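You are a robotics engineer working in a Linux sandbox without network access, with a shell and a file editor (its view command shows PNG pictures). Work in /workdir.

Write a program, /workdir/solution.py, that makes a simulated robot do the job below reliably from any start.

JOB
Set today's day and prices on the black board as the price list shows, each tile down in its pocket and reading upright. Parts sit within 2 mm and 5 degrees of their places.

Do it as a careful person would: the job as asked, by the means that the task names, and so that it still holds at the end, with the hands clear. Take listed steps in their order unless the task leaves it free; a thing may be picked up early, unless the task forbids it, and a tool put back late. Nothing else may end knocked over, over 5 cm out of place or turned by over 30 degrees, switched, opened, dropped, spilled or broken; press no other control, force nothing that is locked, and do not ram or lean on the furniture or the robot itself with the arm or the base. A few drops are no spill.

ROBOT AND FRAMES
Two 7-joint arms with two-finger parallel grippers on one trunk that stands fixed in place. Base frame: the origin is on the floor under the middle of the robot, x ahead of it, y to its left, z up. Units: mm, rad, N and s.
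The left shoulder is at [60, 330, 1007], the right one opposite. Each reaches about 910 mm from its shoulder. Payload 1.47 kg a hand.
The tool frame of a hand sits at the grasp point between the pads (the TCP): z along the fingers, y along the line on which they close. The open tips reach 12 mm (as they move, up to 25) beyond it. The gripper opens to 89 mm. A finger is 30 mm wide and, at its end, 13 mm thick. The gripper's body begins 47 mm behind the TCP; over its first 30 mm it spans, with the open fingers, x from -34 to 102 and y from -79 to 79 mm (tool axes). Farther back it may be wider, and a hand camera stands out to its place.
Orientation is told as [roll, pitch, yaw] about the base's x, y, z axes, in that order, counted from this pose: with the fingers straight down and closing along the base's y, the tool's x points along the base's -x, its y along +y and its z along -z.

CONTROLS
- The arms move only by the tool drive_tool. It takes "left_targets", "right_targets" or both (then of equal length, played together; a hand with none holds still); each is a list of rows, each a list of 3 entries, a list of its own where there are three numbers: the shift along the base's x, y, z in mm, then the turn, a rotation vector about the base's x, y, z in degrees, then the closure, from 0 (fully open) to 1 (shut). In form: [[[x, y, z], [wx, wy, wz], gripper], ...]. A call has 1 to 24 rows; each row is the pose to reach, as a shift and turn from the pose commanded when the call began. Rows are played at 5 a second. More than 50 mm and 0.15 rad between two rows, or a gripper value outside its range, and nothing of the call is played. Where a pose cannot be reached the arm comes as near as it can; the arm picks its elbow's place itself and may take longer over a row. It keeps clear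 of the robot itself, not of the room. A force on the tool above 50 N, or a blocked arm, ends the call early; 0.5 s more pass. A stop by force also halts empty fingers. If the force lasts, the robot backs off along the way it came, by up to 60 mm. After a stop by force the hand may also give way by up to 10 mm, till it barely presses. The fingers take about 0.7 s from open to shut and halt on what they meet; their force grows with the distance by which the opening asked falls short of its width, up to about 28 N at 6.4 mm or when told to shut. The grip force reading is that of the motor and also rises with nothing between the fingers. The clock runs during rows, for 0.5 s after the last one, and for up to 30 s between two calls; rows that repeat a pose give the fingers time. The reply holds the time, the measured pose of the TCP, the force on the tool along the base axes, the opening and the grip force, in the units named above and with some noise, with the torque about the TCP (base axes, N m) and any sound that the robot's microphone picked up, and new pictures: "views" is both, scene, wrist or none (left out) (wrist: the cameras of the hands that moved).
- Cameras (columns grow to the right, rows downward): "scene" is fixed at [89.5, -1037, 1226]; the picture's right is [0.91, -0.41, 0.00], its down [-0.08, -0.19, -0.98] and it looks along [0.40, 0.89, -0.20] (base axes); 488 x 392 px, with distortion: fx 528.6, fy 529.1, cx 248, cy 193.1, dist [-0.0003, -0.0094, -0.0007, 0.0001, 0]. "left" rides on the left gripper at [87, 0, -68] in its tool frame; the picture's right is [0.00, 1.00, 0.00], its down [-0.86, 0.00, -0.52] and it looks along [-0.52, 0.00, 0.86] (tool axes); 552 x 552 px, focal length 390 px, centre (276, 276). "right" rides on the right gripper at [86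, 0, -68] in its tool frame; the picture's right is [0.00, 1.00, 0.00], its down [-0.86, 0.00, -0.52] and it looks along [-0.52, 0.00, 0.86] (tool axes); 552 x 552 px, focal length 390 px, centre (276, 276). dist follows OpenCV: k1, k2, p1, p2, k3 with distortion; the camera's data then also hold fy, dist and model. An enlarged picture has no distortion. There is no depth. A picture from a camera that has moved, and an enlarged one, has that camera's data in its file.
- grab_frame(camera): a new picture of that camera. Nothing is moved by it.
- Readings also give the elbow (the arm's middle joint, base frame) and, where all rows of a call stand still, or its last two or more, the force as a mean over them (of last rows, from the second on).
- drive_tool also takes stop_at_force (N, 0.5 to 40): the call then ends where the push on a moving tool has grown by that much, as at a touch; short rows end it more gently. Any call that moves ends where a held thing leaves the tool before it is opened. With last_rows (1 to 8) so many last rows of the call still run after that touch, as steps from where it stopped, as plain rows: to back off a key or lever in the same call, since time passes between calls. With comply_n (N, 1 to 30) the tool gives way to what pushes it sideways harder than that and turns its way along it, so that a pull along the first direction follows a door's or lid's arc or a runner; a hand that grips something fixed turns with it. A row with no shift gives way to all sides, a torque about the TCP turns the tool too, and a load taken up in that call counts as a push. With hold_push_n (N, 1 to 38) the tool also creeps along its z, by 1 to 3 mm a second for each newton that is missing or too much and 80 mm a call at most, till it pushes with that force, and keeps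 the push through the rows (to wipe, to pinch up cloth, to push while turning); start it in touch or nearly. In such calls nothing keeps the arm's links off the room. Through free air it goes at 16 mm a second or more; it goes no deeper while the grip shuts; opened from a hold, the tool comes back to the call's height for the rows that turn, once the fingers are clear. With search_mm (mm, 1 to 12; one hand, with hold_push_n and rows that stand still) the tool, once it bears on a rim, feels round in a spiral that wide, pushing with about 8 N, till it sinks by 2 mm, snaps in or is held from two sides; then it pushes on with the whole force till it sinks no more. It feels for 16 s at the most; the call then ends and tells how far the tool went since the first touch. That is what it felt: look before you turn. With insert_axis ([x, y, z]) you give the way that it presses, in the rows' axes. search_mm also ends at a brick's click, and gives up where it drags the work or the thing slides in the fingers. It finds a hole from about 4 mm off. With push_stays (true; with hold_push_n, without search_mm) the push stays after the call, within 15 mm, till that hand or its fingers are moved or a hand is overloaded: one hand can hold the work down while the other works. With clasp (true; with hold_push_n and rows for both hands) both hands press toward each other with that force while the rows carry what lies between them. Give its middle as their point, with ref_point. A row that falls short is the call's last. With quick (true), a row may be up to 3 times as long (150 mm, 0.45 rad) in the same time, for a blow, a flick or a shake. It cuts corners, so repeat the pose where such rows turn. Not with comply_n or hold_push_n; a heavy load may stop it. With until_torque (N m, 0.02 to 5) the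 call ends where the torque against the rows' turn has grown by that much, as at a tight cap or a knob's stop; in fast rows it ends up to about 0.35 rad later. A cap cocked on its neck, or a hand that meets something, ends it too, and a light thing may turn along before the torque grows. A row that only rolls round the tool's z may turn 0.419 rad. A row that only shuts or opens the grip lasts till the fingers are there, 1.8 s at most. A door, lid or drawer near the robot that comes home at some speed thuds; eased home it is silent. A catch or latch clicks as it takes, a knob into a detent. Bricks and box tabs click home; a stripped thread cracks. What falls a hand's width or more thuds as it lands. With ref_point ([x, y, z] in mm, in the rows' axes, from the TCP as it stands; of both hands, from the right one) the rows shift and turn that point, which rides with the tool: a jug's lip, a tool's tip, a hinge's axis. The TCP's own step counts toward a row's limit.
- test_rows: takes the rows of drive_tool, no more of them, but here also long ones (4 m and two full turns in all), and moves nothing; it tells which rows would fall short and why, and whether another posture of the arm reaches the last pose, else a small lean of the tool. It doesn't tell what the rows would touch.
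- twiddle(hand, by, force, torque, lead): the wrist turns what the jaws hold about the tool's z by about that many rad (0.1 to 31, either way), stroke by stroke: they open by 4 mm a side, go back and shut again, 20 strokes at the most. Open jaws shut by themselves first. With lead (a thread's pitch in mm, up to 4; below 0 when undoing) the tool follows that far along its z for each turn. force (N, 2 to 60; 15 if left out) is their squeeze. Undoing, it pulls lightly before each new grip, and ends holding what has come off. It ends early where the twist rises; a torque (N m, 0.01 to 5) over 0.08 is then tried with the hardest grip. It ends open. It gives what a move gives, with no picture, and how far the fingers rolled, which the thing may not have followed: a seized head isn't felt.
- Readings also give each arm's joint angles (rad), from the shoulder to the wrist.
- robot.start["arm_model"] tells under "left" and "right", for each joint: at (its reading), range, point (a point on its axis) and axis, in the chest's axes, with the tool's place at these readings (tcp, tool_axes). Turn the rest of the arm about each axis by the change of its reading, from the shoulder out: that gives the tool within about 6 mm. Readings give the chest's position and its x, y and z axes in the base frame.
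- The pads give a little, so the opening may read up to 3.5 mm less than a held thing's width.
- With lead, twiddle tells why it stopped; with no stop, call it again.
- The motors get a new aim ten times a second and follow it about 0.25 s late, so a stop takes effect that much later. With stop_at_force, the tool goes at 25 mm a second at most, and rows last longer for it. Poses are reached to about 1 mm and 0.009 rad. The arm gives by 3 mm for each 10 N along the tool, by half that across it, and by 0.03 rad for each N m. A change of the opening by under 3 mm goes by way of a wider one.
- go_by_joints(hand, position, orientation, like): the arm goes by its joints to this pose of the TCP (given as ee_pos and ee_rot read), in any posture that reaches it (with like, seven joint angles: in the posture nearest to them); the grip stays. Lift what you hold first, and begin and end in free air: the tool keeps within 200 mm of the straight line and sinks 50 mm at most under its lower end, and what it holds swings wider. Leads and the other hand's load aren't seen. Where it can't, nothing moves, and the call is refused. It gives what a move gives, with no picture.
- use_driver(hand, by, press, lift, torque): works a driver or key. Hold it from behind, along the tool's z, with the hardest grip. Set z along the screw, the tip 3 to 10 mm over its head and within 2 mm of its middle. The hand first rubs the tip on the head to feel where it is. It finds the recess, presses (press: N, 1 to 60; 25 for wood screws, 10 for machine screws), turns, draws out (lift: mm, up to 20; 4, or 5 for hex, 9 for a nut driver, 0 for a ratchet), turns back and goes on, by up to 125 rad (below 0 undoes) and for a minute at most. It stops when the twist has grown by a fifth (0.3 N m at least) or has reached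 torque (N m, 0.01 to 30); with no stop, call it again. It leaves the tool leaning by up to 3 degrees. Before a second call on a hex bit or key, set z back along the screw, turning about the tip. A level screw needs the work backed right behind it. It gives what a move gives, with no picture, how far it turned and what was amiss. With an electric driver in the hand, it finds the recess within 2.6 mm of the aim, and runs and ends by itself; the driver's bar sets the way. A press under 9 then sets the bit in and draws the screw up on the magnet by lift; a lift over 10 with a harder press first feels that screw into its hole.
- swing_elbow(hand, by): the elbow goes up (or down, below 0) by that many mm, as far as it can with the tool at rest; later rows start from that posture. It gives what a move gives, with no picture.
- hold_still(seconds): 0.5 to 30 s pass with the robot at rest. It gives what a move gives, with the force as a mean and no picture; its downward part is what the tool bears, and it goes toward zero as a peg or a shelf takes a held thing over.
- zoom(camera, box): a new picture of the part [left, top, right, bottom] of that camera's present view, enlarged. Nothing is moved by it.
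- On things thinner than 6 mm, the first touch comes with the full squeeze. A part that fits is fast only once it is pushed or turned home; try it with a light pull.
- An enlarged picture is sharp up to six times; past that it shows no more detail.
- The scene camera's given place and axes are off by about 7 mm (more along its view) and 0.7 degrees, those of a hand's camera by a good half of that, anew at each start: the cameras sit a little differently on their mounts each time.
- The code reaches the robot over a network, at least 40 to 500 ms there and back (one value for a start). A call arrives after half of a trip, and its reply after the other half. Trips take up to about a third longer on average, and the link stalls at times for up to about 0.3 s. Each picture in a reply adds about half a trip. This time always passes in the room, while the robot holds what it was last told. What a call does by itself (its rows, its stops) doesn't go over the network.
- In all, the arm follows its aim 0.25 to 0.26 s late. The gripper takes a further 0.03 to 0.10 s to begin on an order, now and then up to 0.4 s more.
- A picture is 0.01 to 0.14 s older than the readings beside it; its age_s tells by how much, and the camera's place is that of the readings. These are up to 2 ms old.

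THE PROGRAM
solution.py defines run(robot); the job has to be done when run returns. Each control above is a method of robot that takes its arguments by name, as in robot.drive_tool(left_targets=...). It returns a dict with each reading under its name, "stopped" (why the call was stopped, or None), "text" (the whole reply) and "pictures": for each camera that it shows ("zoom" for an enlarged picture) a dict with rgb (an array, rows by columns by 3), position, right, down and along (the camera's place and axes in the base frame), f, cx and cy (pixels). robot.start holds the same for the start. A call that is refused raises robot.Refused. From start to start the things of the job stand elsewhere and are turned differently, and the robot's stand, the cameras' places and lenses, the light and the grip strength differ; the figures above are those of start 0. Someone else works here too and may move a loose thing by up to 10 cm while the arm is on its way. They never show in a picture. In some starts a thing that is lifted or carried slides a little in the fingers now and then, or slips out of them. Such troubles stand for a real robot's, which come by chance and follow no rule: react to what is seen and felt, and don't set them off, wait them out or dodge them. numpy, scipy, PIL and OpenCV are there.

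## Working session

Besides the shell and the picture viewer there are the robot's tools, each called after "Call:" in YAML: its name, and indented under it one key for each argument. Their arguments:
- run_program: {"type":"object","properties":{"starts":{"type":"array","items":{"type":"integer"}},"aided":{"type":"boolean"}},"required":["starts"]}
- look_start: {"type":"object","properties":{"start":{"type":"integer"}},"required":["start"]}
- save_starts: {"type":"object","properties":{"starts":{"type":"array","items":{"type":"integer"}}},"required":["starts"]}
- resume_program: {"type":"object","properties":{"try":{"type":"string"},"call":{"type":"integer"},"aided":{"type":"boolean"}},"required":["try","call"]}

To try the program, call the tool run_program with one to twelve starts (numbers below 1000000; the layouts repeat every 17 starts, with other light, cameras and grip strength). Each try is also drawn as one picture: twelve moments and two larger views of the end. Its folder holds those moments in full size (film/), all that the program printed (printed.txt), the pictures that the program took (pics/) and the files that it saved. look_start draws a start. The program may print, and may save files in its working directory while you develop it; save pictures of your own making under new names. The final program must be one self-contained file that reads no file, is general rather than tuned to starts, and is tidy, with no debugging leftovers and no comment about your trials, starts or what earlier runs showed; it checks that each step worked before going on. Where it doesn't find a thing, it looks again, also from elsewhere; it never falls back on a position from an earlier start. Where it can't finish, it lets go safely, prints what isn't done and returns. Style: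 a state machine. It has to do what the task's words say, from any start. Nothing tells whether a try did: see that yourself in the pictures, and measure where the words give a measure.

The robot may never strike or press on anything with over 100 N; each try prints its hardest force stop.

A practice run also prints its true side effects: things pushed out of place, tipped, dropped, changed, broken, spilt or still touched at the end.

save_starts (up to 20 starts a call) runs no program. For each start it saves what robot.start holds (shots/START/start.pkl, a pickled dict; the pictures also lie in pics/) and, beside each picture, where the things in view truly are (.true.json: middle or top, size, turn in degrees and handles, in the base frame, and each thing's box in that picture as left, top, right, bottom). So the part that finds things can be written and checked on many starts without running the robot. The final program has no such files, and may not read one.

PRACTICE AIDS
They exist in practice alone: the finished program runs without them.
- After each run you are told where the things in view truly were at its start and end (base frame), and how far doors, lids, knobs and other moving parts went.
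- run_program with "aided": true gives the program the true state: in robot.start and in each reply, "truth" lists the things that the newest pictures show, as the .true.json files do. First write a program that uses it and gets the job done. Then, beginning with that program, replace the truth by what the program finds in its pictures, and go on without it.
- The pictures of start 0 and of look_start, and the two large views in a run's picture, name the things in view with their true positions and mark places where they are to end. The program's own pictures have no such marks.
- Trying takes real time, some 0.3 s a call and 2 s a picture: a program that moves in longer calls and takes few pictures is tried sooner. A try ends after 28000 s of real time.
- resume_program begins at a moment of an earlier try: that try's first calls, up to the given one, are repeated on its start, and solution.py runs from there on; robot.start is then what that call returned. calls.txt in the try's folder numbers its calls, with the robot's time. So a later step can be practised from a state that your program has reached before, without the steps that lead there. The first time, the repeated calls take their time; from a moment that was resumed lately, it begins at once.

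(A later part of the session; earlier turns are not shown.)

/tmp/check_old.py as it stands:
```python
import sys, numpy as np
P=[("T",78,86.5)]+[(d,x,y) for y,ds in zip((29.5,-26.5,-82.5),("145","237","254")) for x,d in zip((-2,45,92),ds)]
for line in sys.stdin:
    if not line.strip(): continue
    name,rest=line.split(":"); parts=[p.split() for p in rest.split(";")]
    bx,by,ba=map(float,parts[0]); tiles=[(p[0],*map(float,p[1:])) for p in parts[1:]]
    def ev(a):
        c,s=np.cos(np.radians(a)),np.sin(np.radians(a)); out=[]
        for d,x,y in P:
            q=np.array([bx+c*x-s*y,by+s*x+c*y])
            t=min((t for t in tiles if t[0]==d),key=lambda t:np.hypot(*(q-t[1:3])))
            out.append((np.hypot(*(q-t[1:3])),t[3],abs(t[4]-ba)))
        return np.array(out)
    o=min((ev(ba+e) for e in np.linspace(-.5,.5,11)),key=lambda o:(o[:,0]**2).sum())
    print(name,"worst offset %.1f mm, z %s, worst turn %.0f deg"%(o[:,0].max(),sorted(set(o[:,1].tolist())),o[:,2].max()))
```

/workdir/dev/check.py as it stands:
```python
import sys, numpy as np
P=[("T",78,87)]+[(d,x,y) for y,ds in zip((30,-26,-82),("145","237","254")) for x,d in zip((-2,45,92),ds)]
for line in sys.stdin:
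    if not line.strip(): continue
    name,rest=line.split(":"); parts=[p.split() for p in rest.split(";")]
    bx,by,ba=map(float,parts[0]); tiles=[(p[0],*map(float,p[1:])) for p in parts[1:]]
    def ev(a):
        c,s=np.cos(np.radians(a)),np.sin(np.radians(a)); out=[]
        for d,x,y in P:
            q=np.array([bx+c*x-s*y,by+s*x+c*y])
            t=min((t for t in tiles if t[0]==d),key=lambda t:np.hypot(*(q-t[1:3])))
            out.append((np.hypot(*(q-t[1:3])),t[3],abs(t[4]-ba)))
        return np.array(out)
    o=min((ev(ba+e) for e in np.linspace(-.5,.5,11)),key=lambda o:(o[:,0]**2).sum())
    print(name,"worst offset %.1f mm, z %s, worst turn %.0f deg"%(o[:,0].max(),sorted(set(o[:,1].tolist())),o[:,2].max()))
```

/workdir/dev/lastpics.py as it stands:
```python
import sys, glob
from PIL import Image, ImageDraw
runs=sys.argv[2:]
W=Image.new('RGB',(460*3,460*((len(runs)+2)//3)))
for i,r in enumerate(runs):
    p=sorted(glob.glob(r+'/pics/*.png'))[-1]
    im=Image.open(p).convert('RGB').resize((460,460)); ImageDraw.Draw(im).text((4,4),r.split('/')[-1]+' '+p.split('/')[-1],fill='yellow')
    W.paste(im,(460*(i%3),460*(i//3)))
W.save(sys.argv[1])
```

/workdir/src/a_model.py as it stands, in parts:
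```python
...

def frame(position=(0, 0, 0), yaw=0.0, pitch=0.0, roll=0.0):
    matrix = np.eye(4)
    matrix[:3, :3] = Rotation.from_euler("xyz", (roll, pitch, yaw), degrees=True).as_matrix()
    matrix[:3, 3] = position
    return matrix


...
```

Call:
run_program:
  starts: [61,62,63,64,65]

```text
start 61: the program ran to its end; ended at 507 s after 206 calls; force stops 0; side effects: none; picture: runs/021_start61/film.png
truly, at the start (base frame, mm): black price board middle [679.0, 85.0, 849.0], turned -89.0 degrees; tuesday tile middle [693.0, 420.0, 853.0], turned -84.0 degrees; number one tile middle [628.0, 428.0, 853.0], turned -34.0 degrees; number four tile middle [756.0, -251.0, 853.0], turned 45.0 degrees; number five tile middle [532.0, -186.0, 849.0], turned 108.0 degrees; number two tile middle [753.0, 391.0, 853.0], turned 113.0 degrees; number three tile middle [718.0, -448.0, 849.0], turned 143.0 degrees; number seven tile middle [679.0, 278.0, 853.0], turned -97.0 degrees; number two tile middle [847.0, -275.0, 849.0], turned -178.0 degrees; number five tile middle [668.0, 540.0, 849.0], turned -103.0 degrees; number four tile middle [633.0, -151.0, 853.0], turned -168.0 degrees; friday tile middle [620.0, -247.0, 853.0], turned -79.0 degrees; grey parts tray middle [692.0, -245.0, 846.0], turned -90.0 degrees; number six tile middle [690.0, -291.0, 853.0], turned -80.0 degrees
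truly, at the end (base frame, mm): black price board middle [679.0, 85.0, 849.0], turned -89.0 degrees; tuesday tile middle [767.0, 9.0, 861.0], turned -89.0 degrees; number one tile middle [709.0, 88.0, 861.0], turned -89.0 degrees; number four tile middle [710.0, 41.0, 861.0], turned -89.0 degrees; number five tile middle [710.0, -6.0, 861.0], turned -89.0 degrees; number two tile middle [596.0, 86.0, 861.0], turned -89.0 degrees; number three tile middle [653.0, 40.0, 861.0], turned -90.0 degrees; number seven tile middle [655.0, -7.0, 861.0], turned -89.0 degrees; number two tile middle [652.0, 87.0, 861.0], turned -89.0 degrees; number five tile middle [597.0, 39.0, 861.0], turned -89.0 degrees; number four tile middle [598.0, -8.0, 861.0], turned -88.0 degrees; number eight tile middle [615.0, 301.0, 853.0], turned -6.0 degrees; green parts tray middle [692.0, 375.0, 846.0], turned -90.0 degrees; friday tile middle [620.0, -247.0, 853.0], turned -79.0 degrees; number six tile middle [690.0, -291.0, 853.0], turned -80.0 degrees; grey parts tray middle [692.0, -245.0, 846.0], turned -90.0 degrees
The day and all prices are set.

start 62: the program ran to its end; ended at 498 s after 202 calls; force stops 0; side effects: none; picture: runs/021_start62/film.png
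truly, at the start (base frame, mm): black price board middle [671.0, 31.0, 849.0], turned -95.0 degrees; tuesday tile middle [703.0, 410.0, 853.0], turned -74.0 degrees; number one tile middle [602.0, 508.0, 849.0], turned 173.0 degrees; number four tile middle [757.0, -251.0, 853.0], turned -65.0 degrees; number five tile middle [690.0, -244.0, 853.0], turned -120.0 degrees; number two tile middle [792.0, 409.0, 853.0], turned 36.0 degrees; number three tile middle [648.0, -500.0, 849.0], turned 130.0 degrees; number seven tile middle [690.0, 279.0, 853.0], turned 82.0 degrees; number two tile middle [852.0, -285.0, 849.0], turned -21.0 degrees; number five tile middle [684.0, 513.0, 849.0], turned -178.0 degrees; number four tile middle [537.0, -201.0, 849.0], turned -160.0 degrees; number eight tile middle [615.0, 251.0, 853.0], turned -6.0 degrees; green parts tray middle [692.0, 325.0, 846.0], turned -90.0 degrees
truly, at the end (base frame, mm): black price board middle [670.0, 31.0, 849.0], turned -95.0 degrees; tuesday tile middle [750.0, -54.0, 861.0], turned -95.0 degrees; number one tile middle [700.0, 30.0, 861.0], turned -95.0 degrees; number four tile middle [580.0, -54.0, 861.0], turned -95.0 degrees; number five tile middle [584.0, -6.0, 861.0], turned -95.0 degrees; number two tile middle [589.0, 40.0, 861.0], turned -94.0 degrees; number three tile middle [640.0, -12.0, 861.0], turned -95.0 degrees; number seven tile middle [637.0, -58.0, 861.0], turned -95.0 degrees; number two tile middle [644.0, 35.0, 861.0], turned -95.0 degrees; number five tile middle [692.0, -63.0, 861.0], turned -95.0 degrees; number four tile middle [696.0, -16.0, 861.0], turned -95.0 degrees; friday tile middle [620.0, -297.0, 853.0], turned -79.0 degrees; number eight tile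 middle [615.0, 251.0, 853.0], turned -6.0 degrees; number six tile middle [690.0, -341.0, 853.0], turned -80.0 degrees; green parts tray middle [692.0, 325.0, 846.0], turned -90.0 degrees; grey parts tray middle [692.0, -295.0, 846.0], turned -90.0 degrees
The day and all prices are set.

start 63: the program ran to its end; ended at 557 s after 199 calls; force stops 0; side effects: none; picture: runs/021_start63/film.png
truly, at the start (base frame, mm): black price board middle [624.0, 87.0, 849.0], turned -90.0 degrees; tuesday tile middle [697.0, 447.0, 853.0], turned -17.0 degrees; number one tile middle [490.0, 370.0, 849.0], turned -21.0 degrees; number four tile middle [824.0, -305.0, 849.0], turned 124.0 degrees; number five tile middle [488.0, -357.0, 849.0], turned 159.0 degrees; number two tile middle [818.0, 346.0, 849.0], turned -115.0 degrees; number three tile middle [562.0, -170.0, 853.0], turned 54.0 degrees; number seven tile middle [632.0, 528.0, 849.0], turned 96.0 degrees; number two tile middle [709.0, -243.0, 853.0], turned 36.0 degrees; number five tile middle [625.0, 339.0, 853.0], turned -79.0 degrees; number four tile middle [653.0, -400.0, 849.0], turned -9.0 degrees; friday tile middle [570.0, -247.0, 853.0], turned -79.0 degrees; number six tile middle [640.0, -291.0, 853.0], turned -80.0 degrees; grey parts tray middle [642.0, -245.0, 846.0], turned -90.0 degrees; number eight tile middle [565.0, 301.0, 853.0], turned -6.0 degrees
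truly, at the end (base frame, mm): black price board middle [624.0, 87.0, 849.0], turned -90.0 degrees; tuesday tile middle [712.0, 10.0, 861.0], turned -90.0 degrees; number one tile middle [654.0, 90.0, 861.0], turned -89.0 degrees; number four tile middle [655.0, 42.0, 861.0], turned -90.0 degrees; number five tile middle [655.0, -4.0, 861.0], turned -90.0 degrees; number two tile middle [597.0, 89.0, 861.0], turned -90.0 degrees; number three tile middle [598.0, 42.0, 861.0], turned -90.0 degrees; number seven tile middle [598.0, -5.0, 861.0], turned -90.0 degrees; number two tile middle [542.0, 88.0, 861.0], turned -90.0 degrees; number five tile middle [542.0, 42.0, 861.0], turned -90.0 degrees; number four tile middle [543.0, -6.0, 861.0], turned -90.0 degrees; number eight tile middle [565.0, 300.0, 853.0], turned -6.0 degrees; green parts tray middle [642.0, 375.0, 846.0], turned -90.0 degrees; friday tile middle [570.0, -247.0, 853.0], turned -79.0 degrees; number zero tile middle [717.0, 333.0, 853.0], turned -75.0 degrees; grey parts tray middle [642.0, -245.0, 846.0], turned -90.0 degrees
CARRY: the tile slipped out of the fingers
The day and all prices are set.

start 64: the program ran to its end; ended at 509 s after 205 calls; force stops 0; side effects: none; picture: runs/021_start64/film.png
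truly, at the start (base frame, mm): black price board middle [628.0, 174.0, 849.0], turned -90.0 degrees; tuesday tile middle [684.0, 570.0, 853.0], turned 18.0 degrees; number one tile middle [559.0, 492.0, 853.0], turned 106.0 degrees; number four tile middle [712.0, -217.0, 853.0], turned -159.0 degrees; number five tile middle [567.0, -73.0, 853.0], turned -99.0 degrees; number two tile middle [737.0, 379.0, 853.0], turned 66.0 degrees; number three tile middle [707.0, -143.0, 853.0], turned 62.0 degrees; number seven tile middle [631.0, 650.0, 849.0], turned -149.0 degrees; number two tile middle [788.0, -143.0, 849.0], turned -2.0 degrees; number five tile middle [567.0, 547.0, 853.0], turned -82.0 degrees; number four tile middle [693.0, -357.0, 849.0], turned 85.0 degrees
truly, at the end (base frame, mm): black price board middle [628.0, 174.0, 849.0], turned -91.0 degrees; tuesday tile middle [715.0, 95.0, 861.0], turned -90.0 degrees; number one tile middle [658.0, 176.0, 861.0], turned -91.0 degrees; number four tile middle [545.0, 83.0, 861.0], turned -90.0 degrees; number five tile middle [657.0, 82.0, 861.0], turned -91.0 degrees; number two tile middle [547.0, 176.0, 861.0], turned -91.0 degrees; number three tile middle [602.0, 128.0, 861.0], turned -91.0 degrees; number seven tile middle [601.0, 81.0, 861.0], turned -91.0 degrees; number two tile middle [602.0, 176.0, 861.0], turned -91.0 degrees; number five tile middle [546.0, 129.0, 861.0], turned -91.0 degrees; number four tile middle [658.0, 129.0, 861.0], turned -90.0 degrees; number eight tile middle [565.0, 401.0, 853.0], turned -6.0 degrees; green parts tray middle [642.0, 475.0, 846.0], turned -90.0 degrees; number zero tile middle [717.0, 433.0, 853.0], turned -75.0 degrees; number six tile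 middle [640.0, -191.0, 853.0], turned -80.0 degrees; friday tile middle [570.0, -147.0, 853.0], turned -79.0 degrees
The day and all prices are set.

start 65: the program ran to its end; ended at 580 s after 204 calls; force stops 0; side effects: none; picture: runs/021_start65/film.png
truly, at the start (base frame, mm): black price board middle [593.0, 39.0, 849.0], turned -90.0 degrees; tuesday tile middle [552.0, 486.0, 849.0], turned -83.0 degrees; number one tile middle [543.0, 382.0, 853.0], turned 58.0 degrees; number four tile middle [746.0, -368.0, 853.0], turned 92.0 degrees; number five tile middle [488.0, -173.0, 849.0], turned -153.0 degrees; number two tile middle [802.0, 312.0, 849.0], turned -10.0 degrees; number three tile middle [702.0, -218.0, 853.0], turned 89.0 degrees; number seven tile middle [491.0, 276.0, 849.0], turned -179.0 degrees; number two tile middle [829.0, -293.0, 849.0], turned 162.0 degrees; number five tile middle [670.0, 470.0, 849.0], turned 88.0 degrees; number four tile middle [697.0, -300.0, 853.0], turned 177.0 degrees; number eight tile middle [565.0, 251.0, 853.0], turned -6.0 degrees; friday tile middle [570.0, -297.0, 853.0], turned -79.0 degrees; grey parts tray middle [642.0, -295.0, 846.0], turned -90.0 degrees; number six tile middle [640.0, -341.0, 853.0], turned -80.0 degrees; green parts tray middle [642.0, 325.0, 846.0], turned -90.0 degrees
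truly, at the end (base frame, mm): black price board middle [593.0, 39.0, 849.0], turned -90.0 degrees; tuesday tile middle [681.0, -38.0, 861.0], turned -90.0 degrees; number one tile middle [624.0, 41.0, 861.0], turned -90.0 degrees; number four tile middle [624.0, -6.0, 861.0], turned -89.0 degrees; number five tile middle [511.0, -7.0, 861.0], turned -90.0 degrees; number two tile middle [512.0, 40.0, 861.0], turned -89.0 degrees; number three tile middle [568.0, -7.0, 861.0], turned -90.0 degrees; number seven tile middle [569.0, -54.0, 861.0], turned -89.0 degrees; number two tile middle [568.0, 41.0, 861.0], turned -90.0 degrees; number five tile middle [625.0, -52.0, 861.0], turned -90.0 degrees; number four tile middle [512.0, -54.0, 861.0], turned -89.0 degrees; friday tile middle [570.0, -297.0, 853.0], turned -79.0 degrees; number six tile middle [640.0, -341.0, 853.0], turned -80.0 degrees; number eight tile middle [565.0, 251.0, 853.0], turned -6.0 degrees; green parts tray middle [642.0, 325.0, 846.0], turned -90.0 degrees; grey parts tray middle [642.0, -295.0, 846.0], turned -90.0 degrees
The day and all prices are set.
```

```bash
cd /workdir; cat >> dev/ends.txt <<'EOF'
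61: 679 85 -89; T 767 9 861 -89; 1 709 88 861 -89; 4 710 41 861 -89; 5 710 -6 861 -89; 2 596 86 861 -89; 3 653 40 861 -90; 7 655 -7 861 -89; 2 652 87 861 -89; 5 597 39 861 -89; 4 598 -8 861 -88
62: 670 31 -95; T 750 -54 861 -95; 1 700 30 861 -95; 4 580 -54 861 -95; 5 584 -6 861 -95; 2 589 40 861 -94; 3 640 -12 861 -95; 7 637 -58 861 -95; 2 644 35 861 -95; 5 692 -63 861 -95; 4 696 -16 861 -95
63: 624 87 -90; T 712 10 861 -90; 1 654 90 861 -89; 4 655 42 861 -90; 5 655 -4 861 -90; 2 597 89 861 -90; 3 598 42 861 -90; 7 598 -5 861 -90; 2 542 88 861 -90; 5 542 42 861 -90; 4 543 -6 861 -90
64: 628 174 -91; T 715 95 861 -90; 1 658 176 861 -91; 4 545 83 861 -90; 5 657 82 861 -91; 2 547 176 861 -91; 3 602 128 861 -91; 7 601 81 861 -91; 2 602 176 861 -91; 5 546 129 861 -91; 4 658 129 861 -90
65: 593 39 -90; T 681 -38 861 -90; 1 624 41 861 -90; 4 624 -6 861 -89; 5 511 -7 861 -90; 2 512 40 861 -89; 3 568 -7 861 -90; 7 569 -54 861 -89; 2 568 41 861 -90; 5 625 -52 861 -90; 4 512 -54 861 -89
EOF
python3 dev/check.py < dev/ends.txt | tail -5; python3 /tmp/check_old.py < dev/ends.txt | tail -5; python3 dev/lastpics.py dev/last021.png runs/021_start*
cat > dev/pairs.py <<'EOF'
import json,numpy as np,cv2
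cases=[('019_start52','068_right','075_right'),('019_start54','142_left','149_left'),('020_start56','256_left','263_left'),('020_start57','143_right','150_right')]
def load(r,n):
    return cv2.imread(f'/workdir/runs/{r}/pics/{n}.png'),json.load(open(f'/workdir/runs/{r}/pics/{n}.json'))
def flat(im,c,mid,z=862,S=340,sc=1.2):
    u,v=np.meshgrid(np.arange(S),np.arange(S)); P=np.dstack([mid[0]-(v-S/2)/sc,mid[1]-(u-S/2)/sc,np.full(u.shape,z)])-c['position']
    d=P@np.array(c['along']); return cv2.remap(im,(P@np.array(c['right'])/d*c['f']+c['cx']).astype('f4'),(P@np.array(c['down'])/d*c['f']+c['cy']).astype('f4'),1)
cols=[]
for r,a,b in cases:
    A,B=load(r,a),load(r,b); c=B[1]; p,al=np.array(c['position']),np.array(c['along']); mid=p+al*(862-p[2])/al[2]
    ims=[flat(*A,mid),flat(*B,mid)]
    for im,t in zip(ims,(a+' before',b+' after')): cv2.putText(im,r[-7:]+' '+t,(4,14),0,0.45,(0,255,255)); cv2.drawMarker(im,(170,170),(255,0,255),0,12)
    cols.append(np.vstack(ims))
cv2.imwrite('/workdir/dev/pairs.png',np.hstack(cols))
EOF
python3 dev/pairs.py
```

```text
61 worst offset 1.0 mm, z [861.0], worst turn 1 deg
62 worst offset 0.9 mm, z [861.0], worst turn 1 deg
63 worst offset 1.0 mm, z [861.0], worst turn 1 deg
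64 worst offset 1.3 mm, z [861.0], worst turn 1 deg
65 worst offset 1.4 mm, z [861.0], worst turn 1 deg
61 worst offset 1.0 mm, z [861.0], worst turn 1 deg
62 worst offset 1.1 mm, z [861.0], worst turn 1 deg
63 worst offset 1.1 mm, z [861.0], worst turn 1 deg
64 worst offset 1.6 mm, z [861.0], worst turn 1 deg
65 worst offset 1.9 mm, z [861.0], worst turn 1 deg
```

View /workdir/dev/pairs.png

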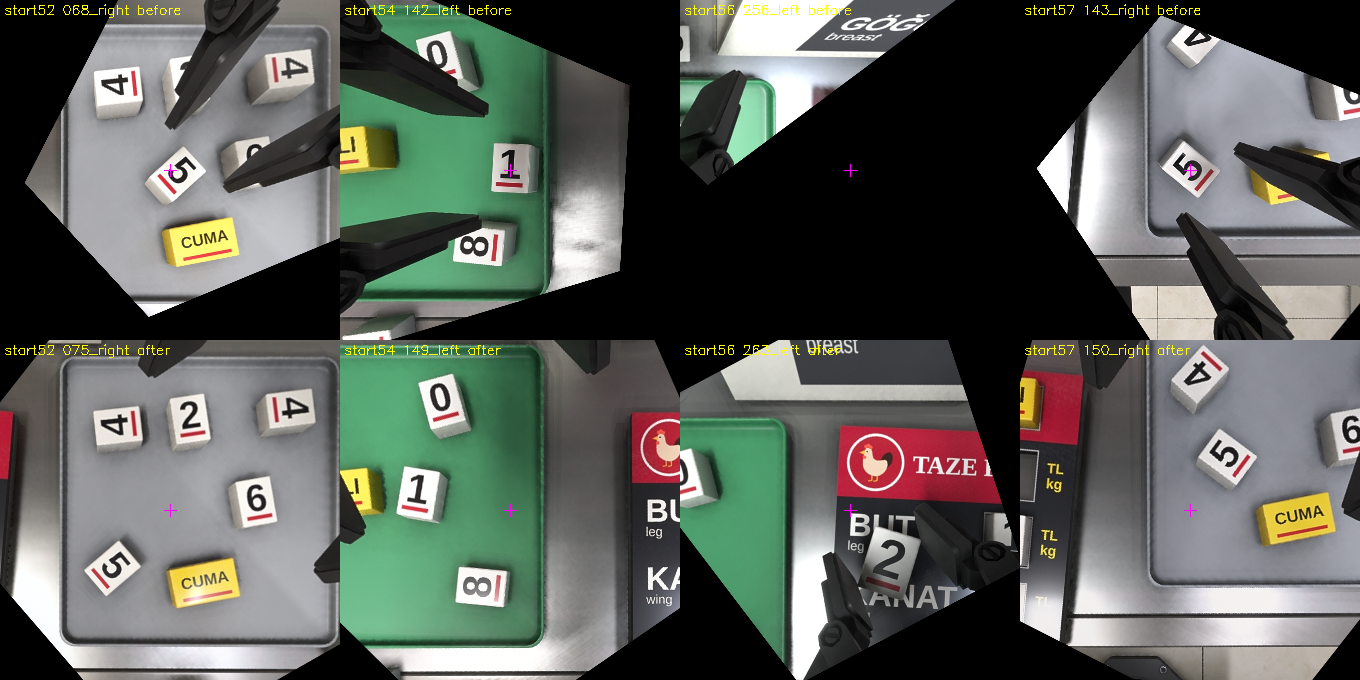

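View /workdir/dev/last021.png

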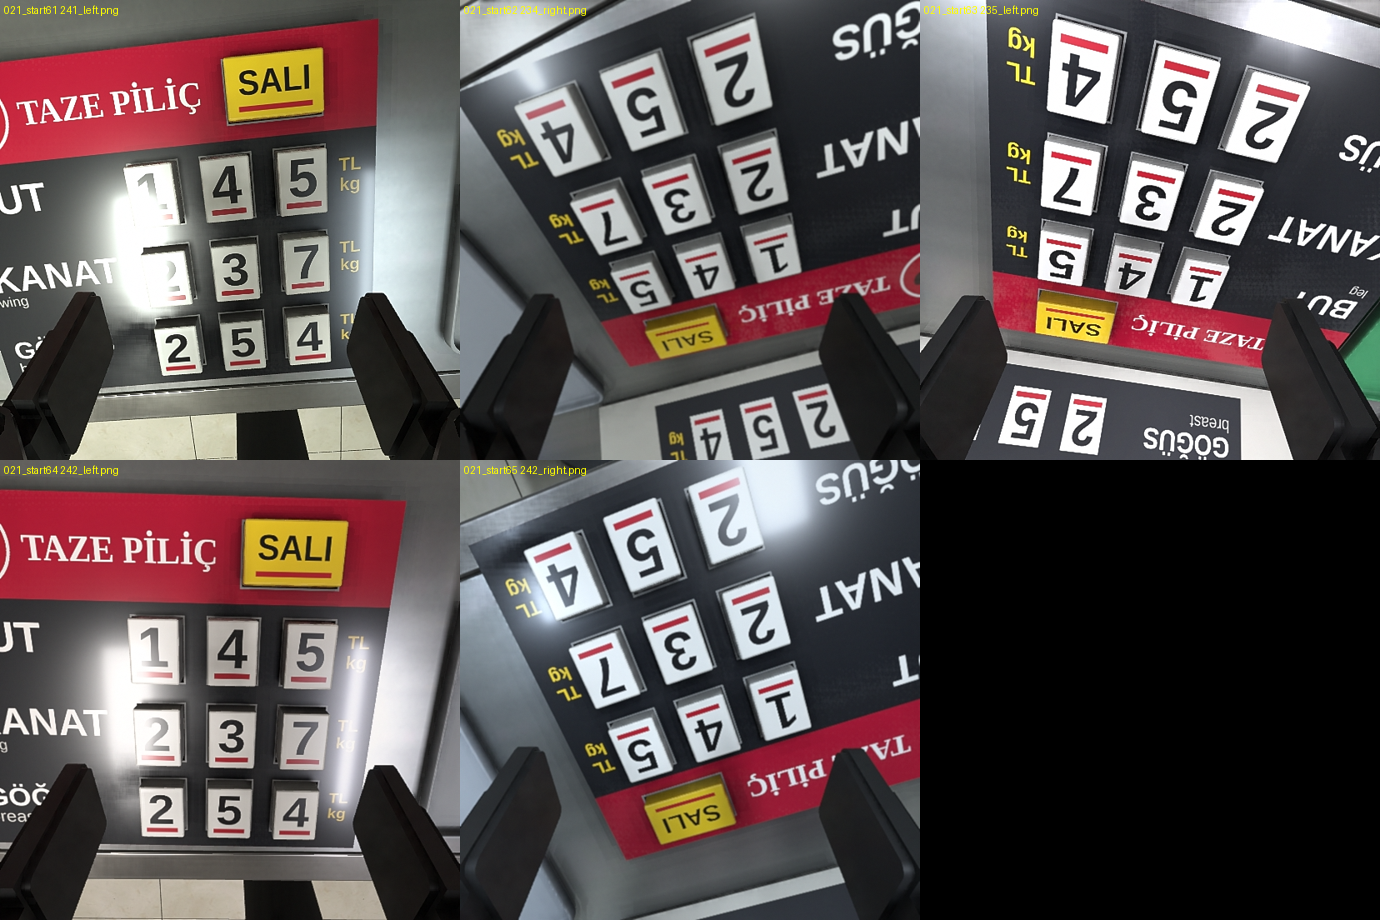

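```bash
cd /workdir; sed -i "s/^cases=.*/cases=[('020_start56','241_left','249_left'),('020_start56','132_left','142_right')]/" dev/pairs.py; python3 dev/pairs.py; cmp solution.py runs/021_start65/solution.py && cmp solution.py runs/019_start49/solution.py && echo same; grep -n "open(\|pickle\|truth\|dbg\|DEV\|TODO\|time\.\|import " solution.py; grep -n "#" solution.py | grep -iv "^[0-9]*:# ---" | cut -c1-150
```

```text
same
12:import itertools
13:from collections import Counter
14:from contextlib import suppress
15:from dataclasses import dataclass, field
16:from enum import Enum, auto
17:from functools import lru_cache
18:from typing import NamedTuple
20:import cv2
21:import numpy as np
22:from scipy.ndimage import gaussian_filter, gaussian_filter1d, gaussian_gradient_magnitude
23:from scipy.optimize import least_squares
24:from scipy.spatial.transform import Rotation
34:    size: tuple             # width and height of its top
35:    bar: tuple = None       # length, thickness and y of the red underline; None on a blank top
36:    listed: float = 1.0     # how much larger the list prints its lettering
52:BAND_HEIGHT = 58.0                  # the red band along the board's top
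58:OUTLINE_EXCESS = 2.55               # a pocket's light outline, over the size of its tile
61:LIST_SCALE = 1.05                   # the list pictures the board at this scale
64:LIST_BELOW, LIST_ABOVE = 142.0, 166.0       # panel below and above the picture's middle
69:COUNTER_HEIGHTS = (840, 810, 870, 780, 900)     # the levels on which the board is sought
88:BODY_BOXES = [((-32, 32), (-52, 52), (-150, -47)),      # housing
89:              ((-9, 9), (-88, 88), (-95, -50)),         # outer links
90:              ((-57, -30), (-18, 18), (-130, -83)),     # plug
91:              ((30, 112), (-16, 16), (-130, -66)),      # camera and bracket
92:              ((-48, 48), (-48, 48), (-250, -150))]     # wrist
181:LEVEL = np.array([*SHIFTS, TURNS[2]])       # the freedoms of a thing that lies level
315:            flat[::2, ::2] += 0.05       # keeps blank areas from matching by chance
402:    doubt = np.array([4, 4, 4, 0.5, 0.5, 0.5])      # of a camera's mount as it is given
430:    SCALE = 2.0     # px/mm
435:        repeating = (x > -25) & ((y < 62) | (x > 42))       # the pockets all look alike
473:FACE_SCALE = 2.5        # px/mm of the face templates
474:FACE_MARGIN = 4.4       # the rounded rim of a tile, both sides together, is left out
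475:SAME_FACE = 0.08        # unexplained share up to which a tile is taken to show a listed face
476:STILL_THERE = 0.3       # ... up to which a known tile is taken to be where it was
477:ANY_TILE = 0.6          # ... up to which a thing with a red bar is taken for a tile
560:    face: Face              # the listed face that it shows, None if it shows none of them
562:    grain: float = np.inf   # pixel size of the view that it was measured in
563:    missed: int = 0         # views in a row that should have shown it and did not
564:    failed: set = field(default_factory=set)    # grips that did not work where it lies
713:            if kind.thickness == TILE_THICKNESS:        # either side may come up: take the near one
748:        self.mount = np.zeros(6)        # correction of the camera's place on the hand
751:        self.stopped = None             # why the last motion was stopped, if it was
753:        self.aim = self.tool            # the commanded frame, as far as it is known
846:            if arrived and miss < 2:        # mostly the scatter of the joints
919:CAMERA_AT = np.array([87.0, 0.0, -68.0])        # in the tool frame
921:LOOK_HEIGHT = 50.0      # from where a tile is looked at, above the pose that grips it
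922:CARRY_HEIGHT = 24.0     # of a carried tile's underside above the board
935:        self.board = self.sheet = None      # frames of the board and of the list's picture
937:        self.wanted = []                    # the listed face for each pocket
939:        self.rims = []                      # every sighting of a tray, with its score
1147:            # Seen from a slant, the print on a tile's side passes for a tile that lies face up.
1157:# How far the finger tips reach down a tile's sides, and what each depth costs.
1160:SEAT_SLACK = 3.6                    # how far the fingers may open between seated tiles
1163:TIP_MARGIN = 3.0                    # of the tips above the ground, in turning a tile over
1180:    angle: int          # the hand's heading from the tile's own; square at multiples of 90
1237:    place: np.ndarray       # where it is to lie, in the board's frame
1399:        self.troubles = Dropped, Stuck, robot.Refused, ValueError, cv2.error    # or a failed fit
1404:        self.arm = None         # the arm at work; the other one is parked
1407:        self.goal = None        # the frame that the carried tile is to get
1408:        self.in_hand = None     # the carried tile's frame in the tool frame
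1409:        self.lost_at = None     # where a tile was last lost sight of
1410:        self.tries = Counter()  # visits of each state since the tile was gripped
1429:    # ---- moving and looking
1490:    # ---- getting to know the place
1588:    # ---- moving a tile
1691:        x, y, z = self.in_hand[:3, :3]          # the tool's axes, in the tile's frame
```

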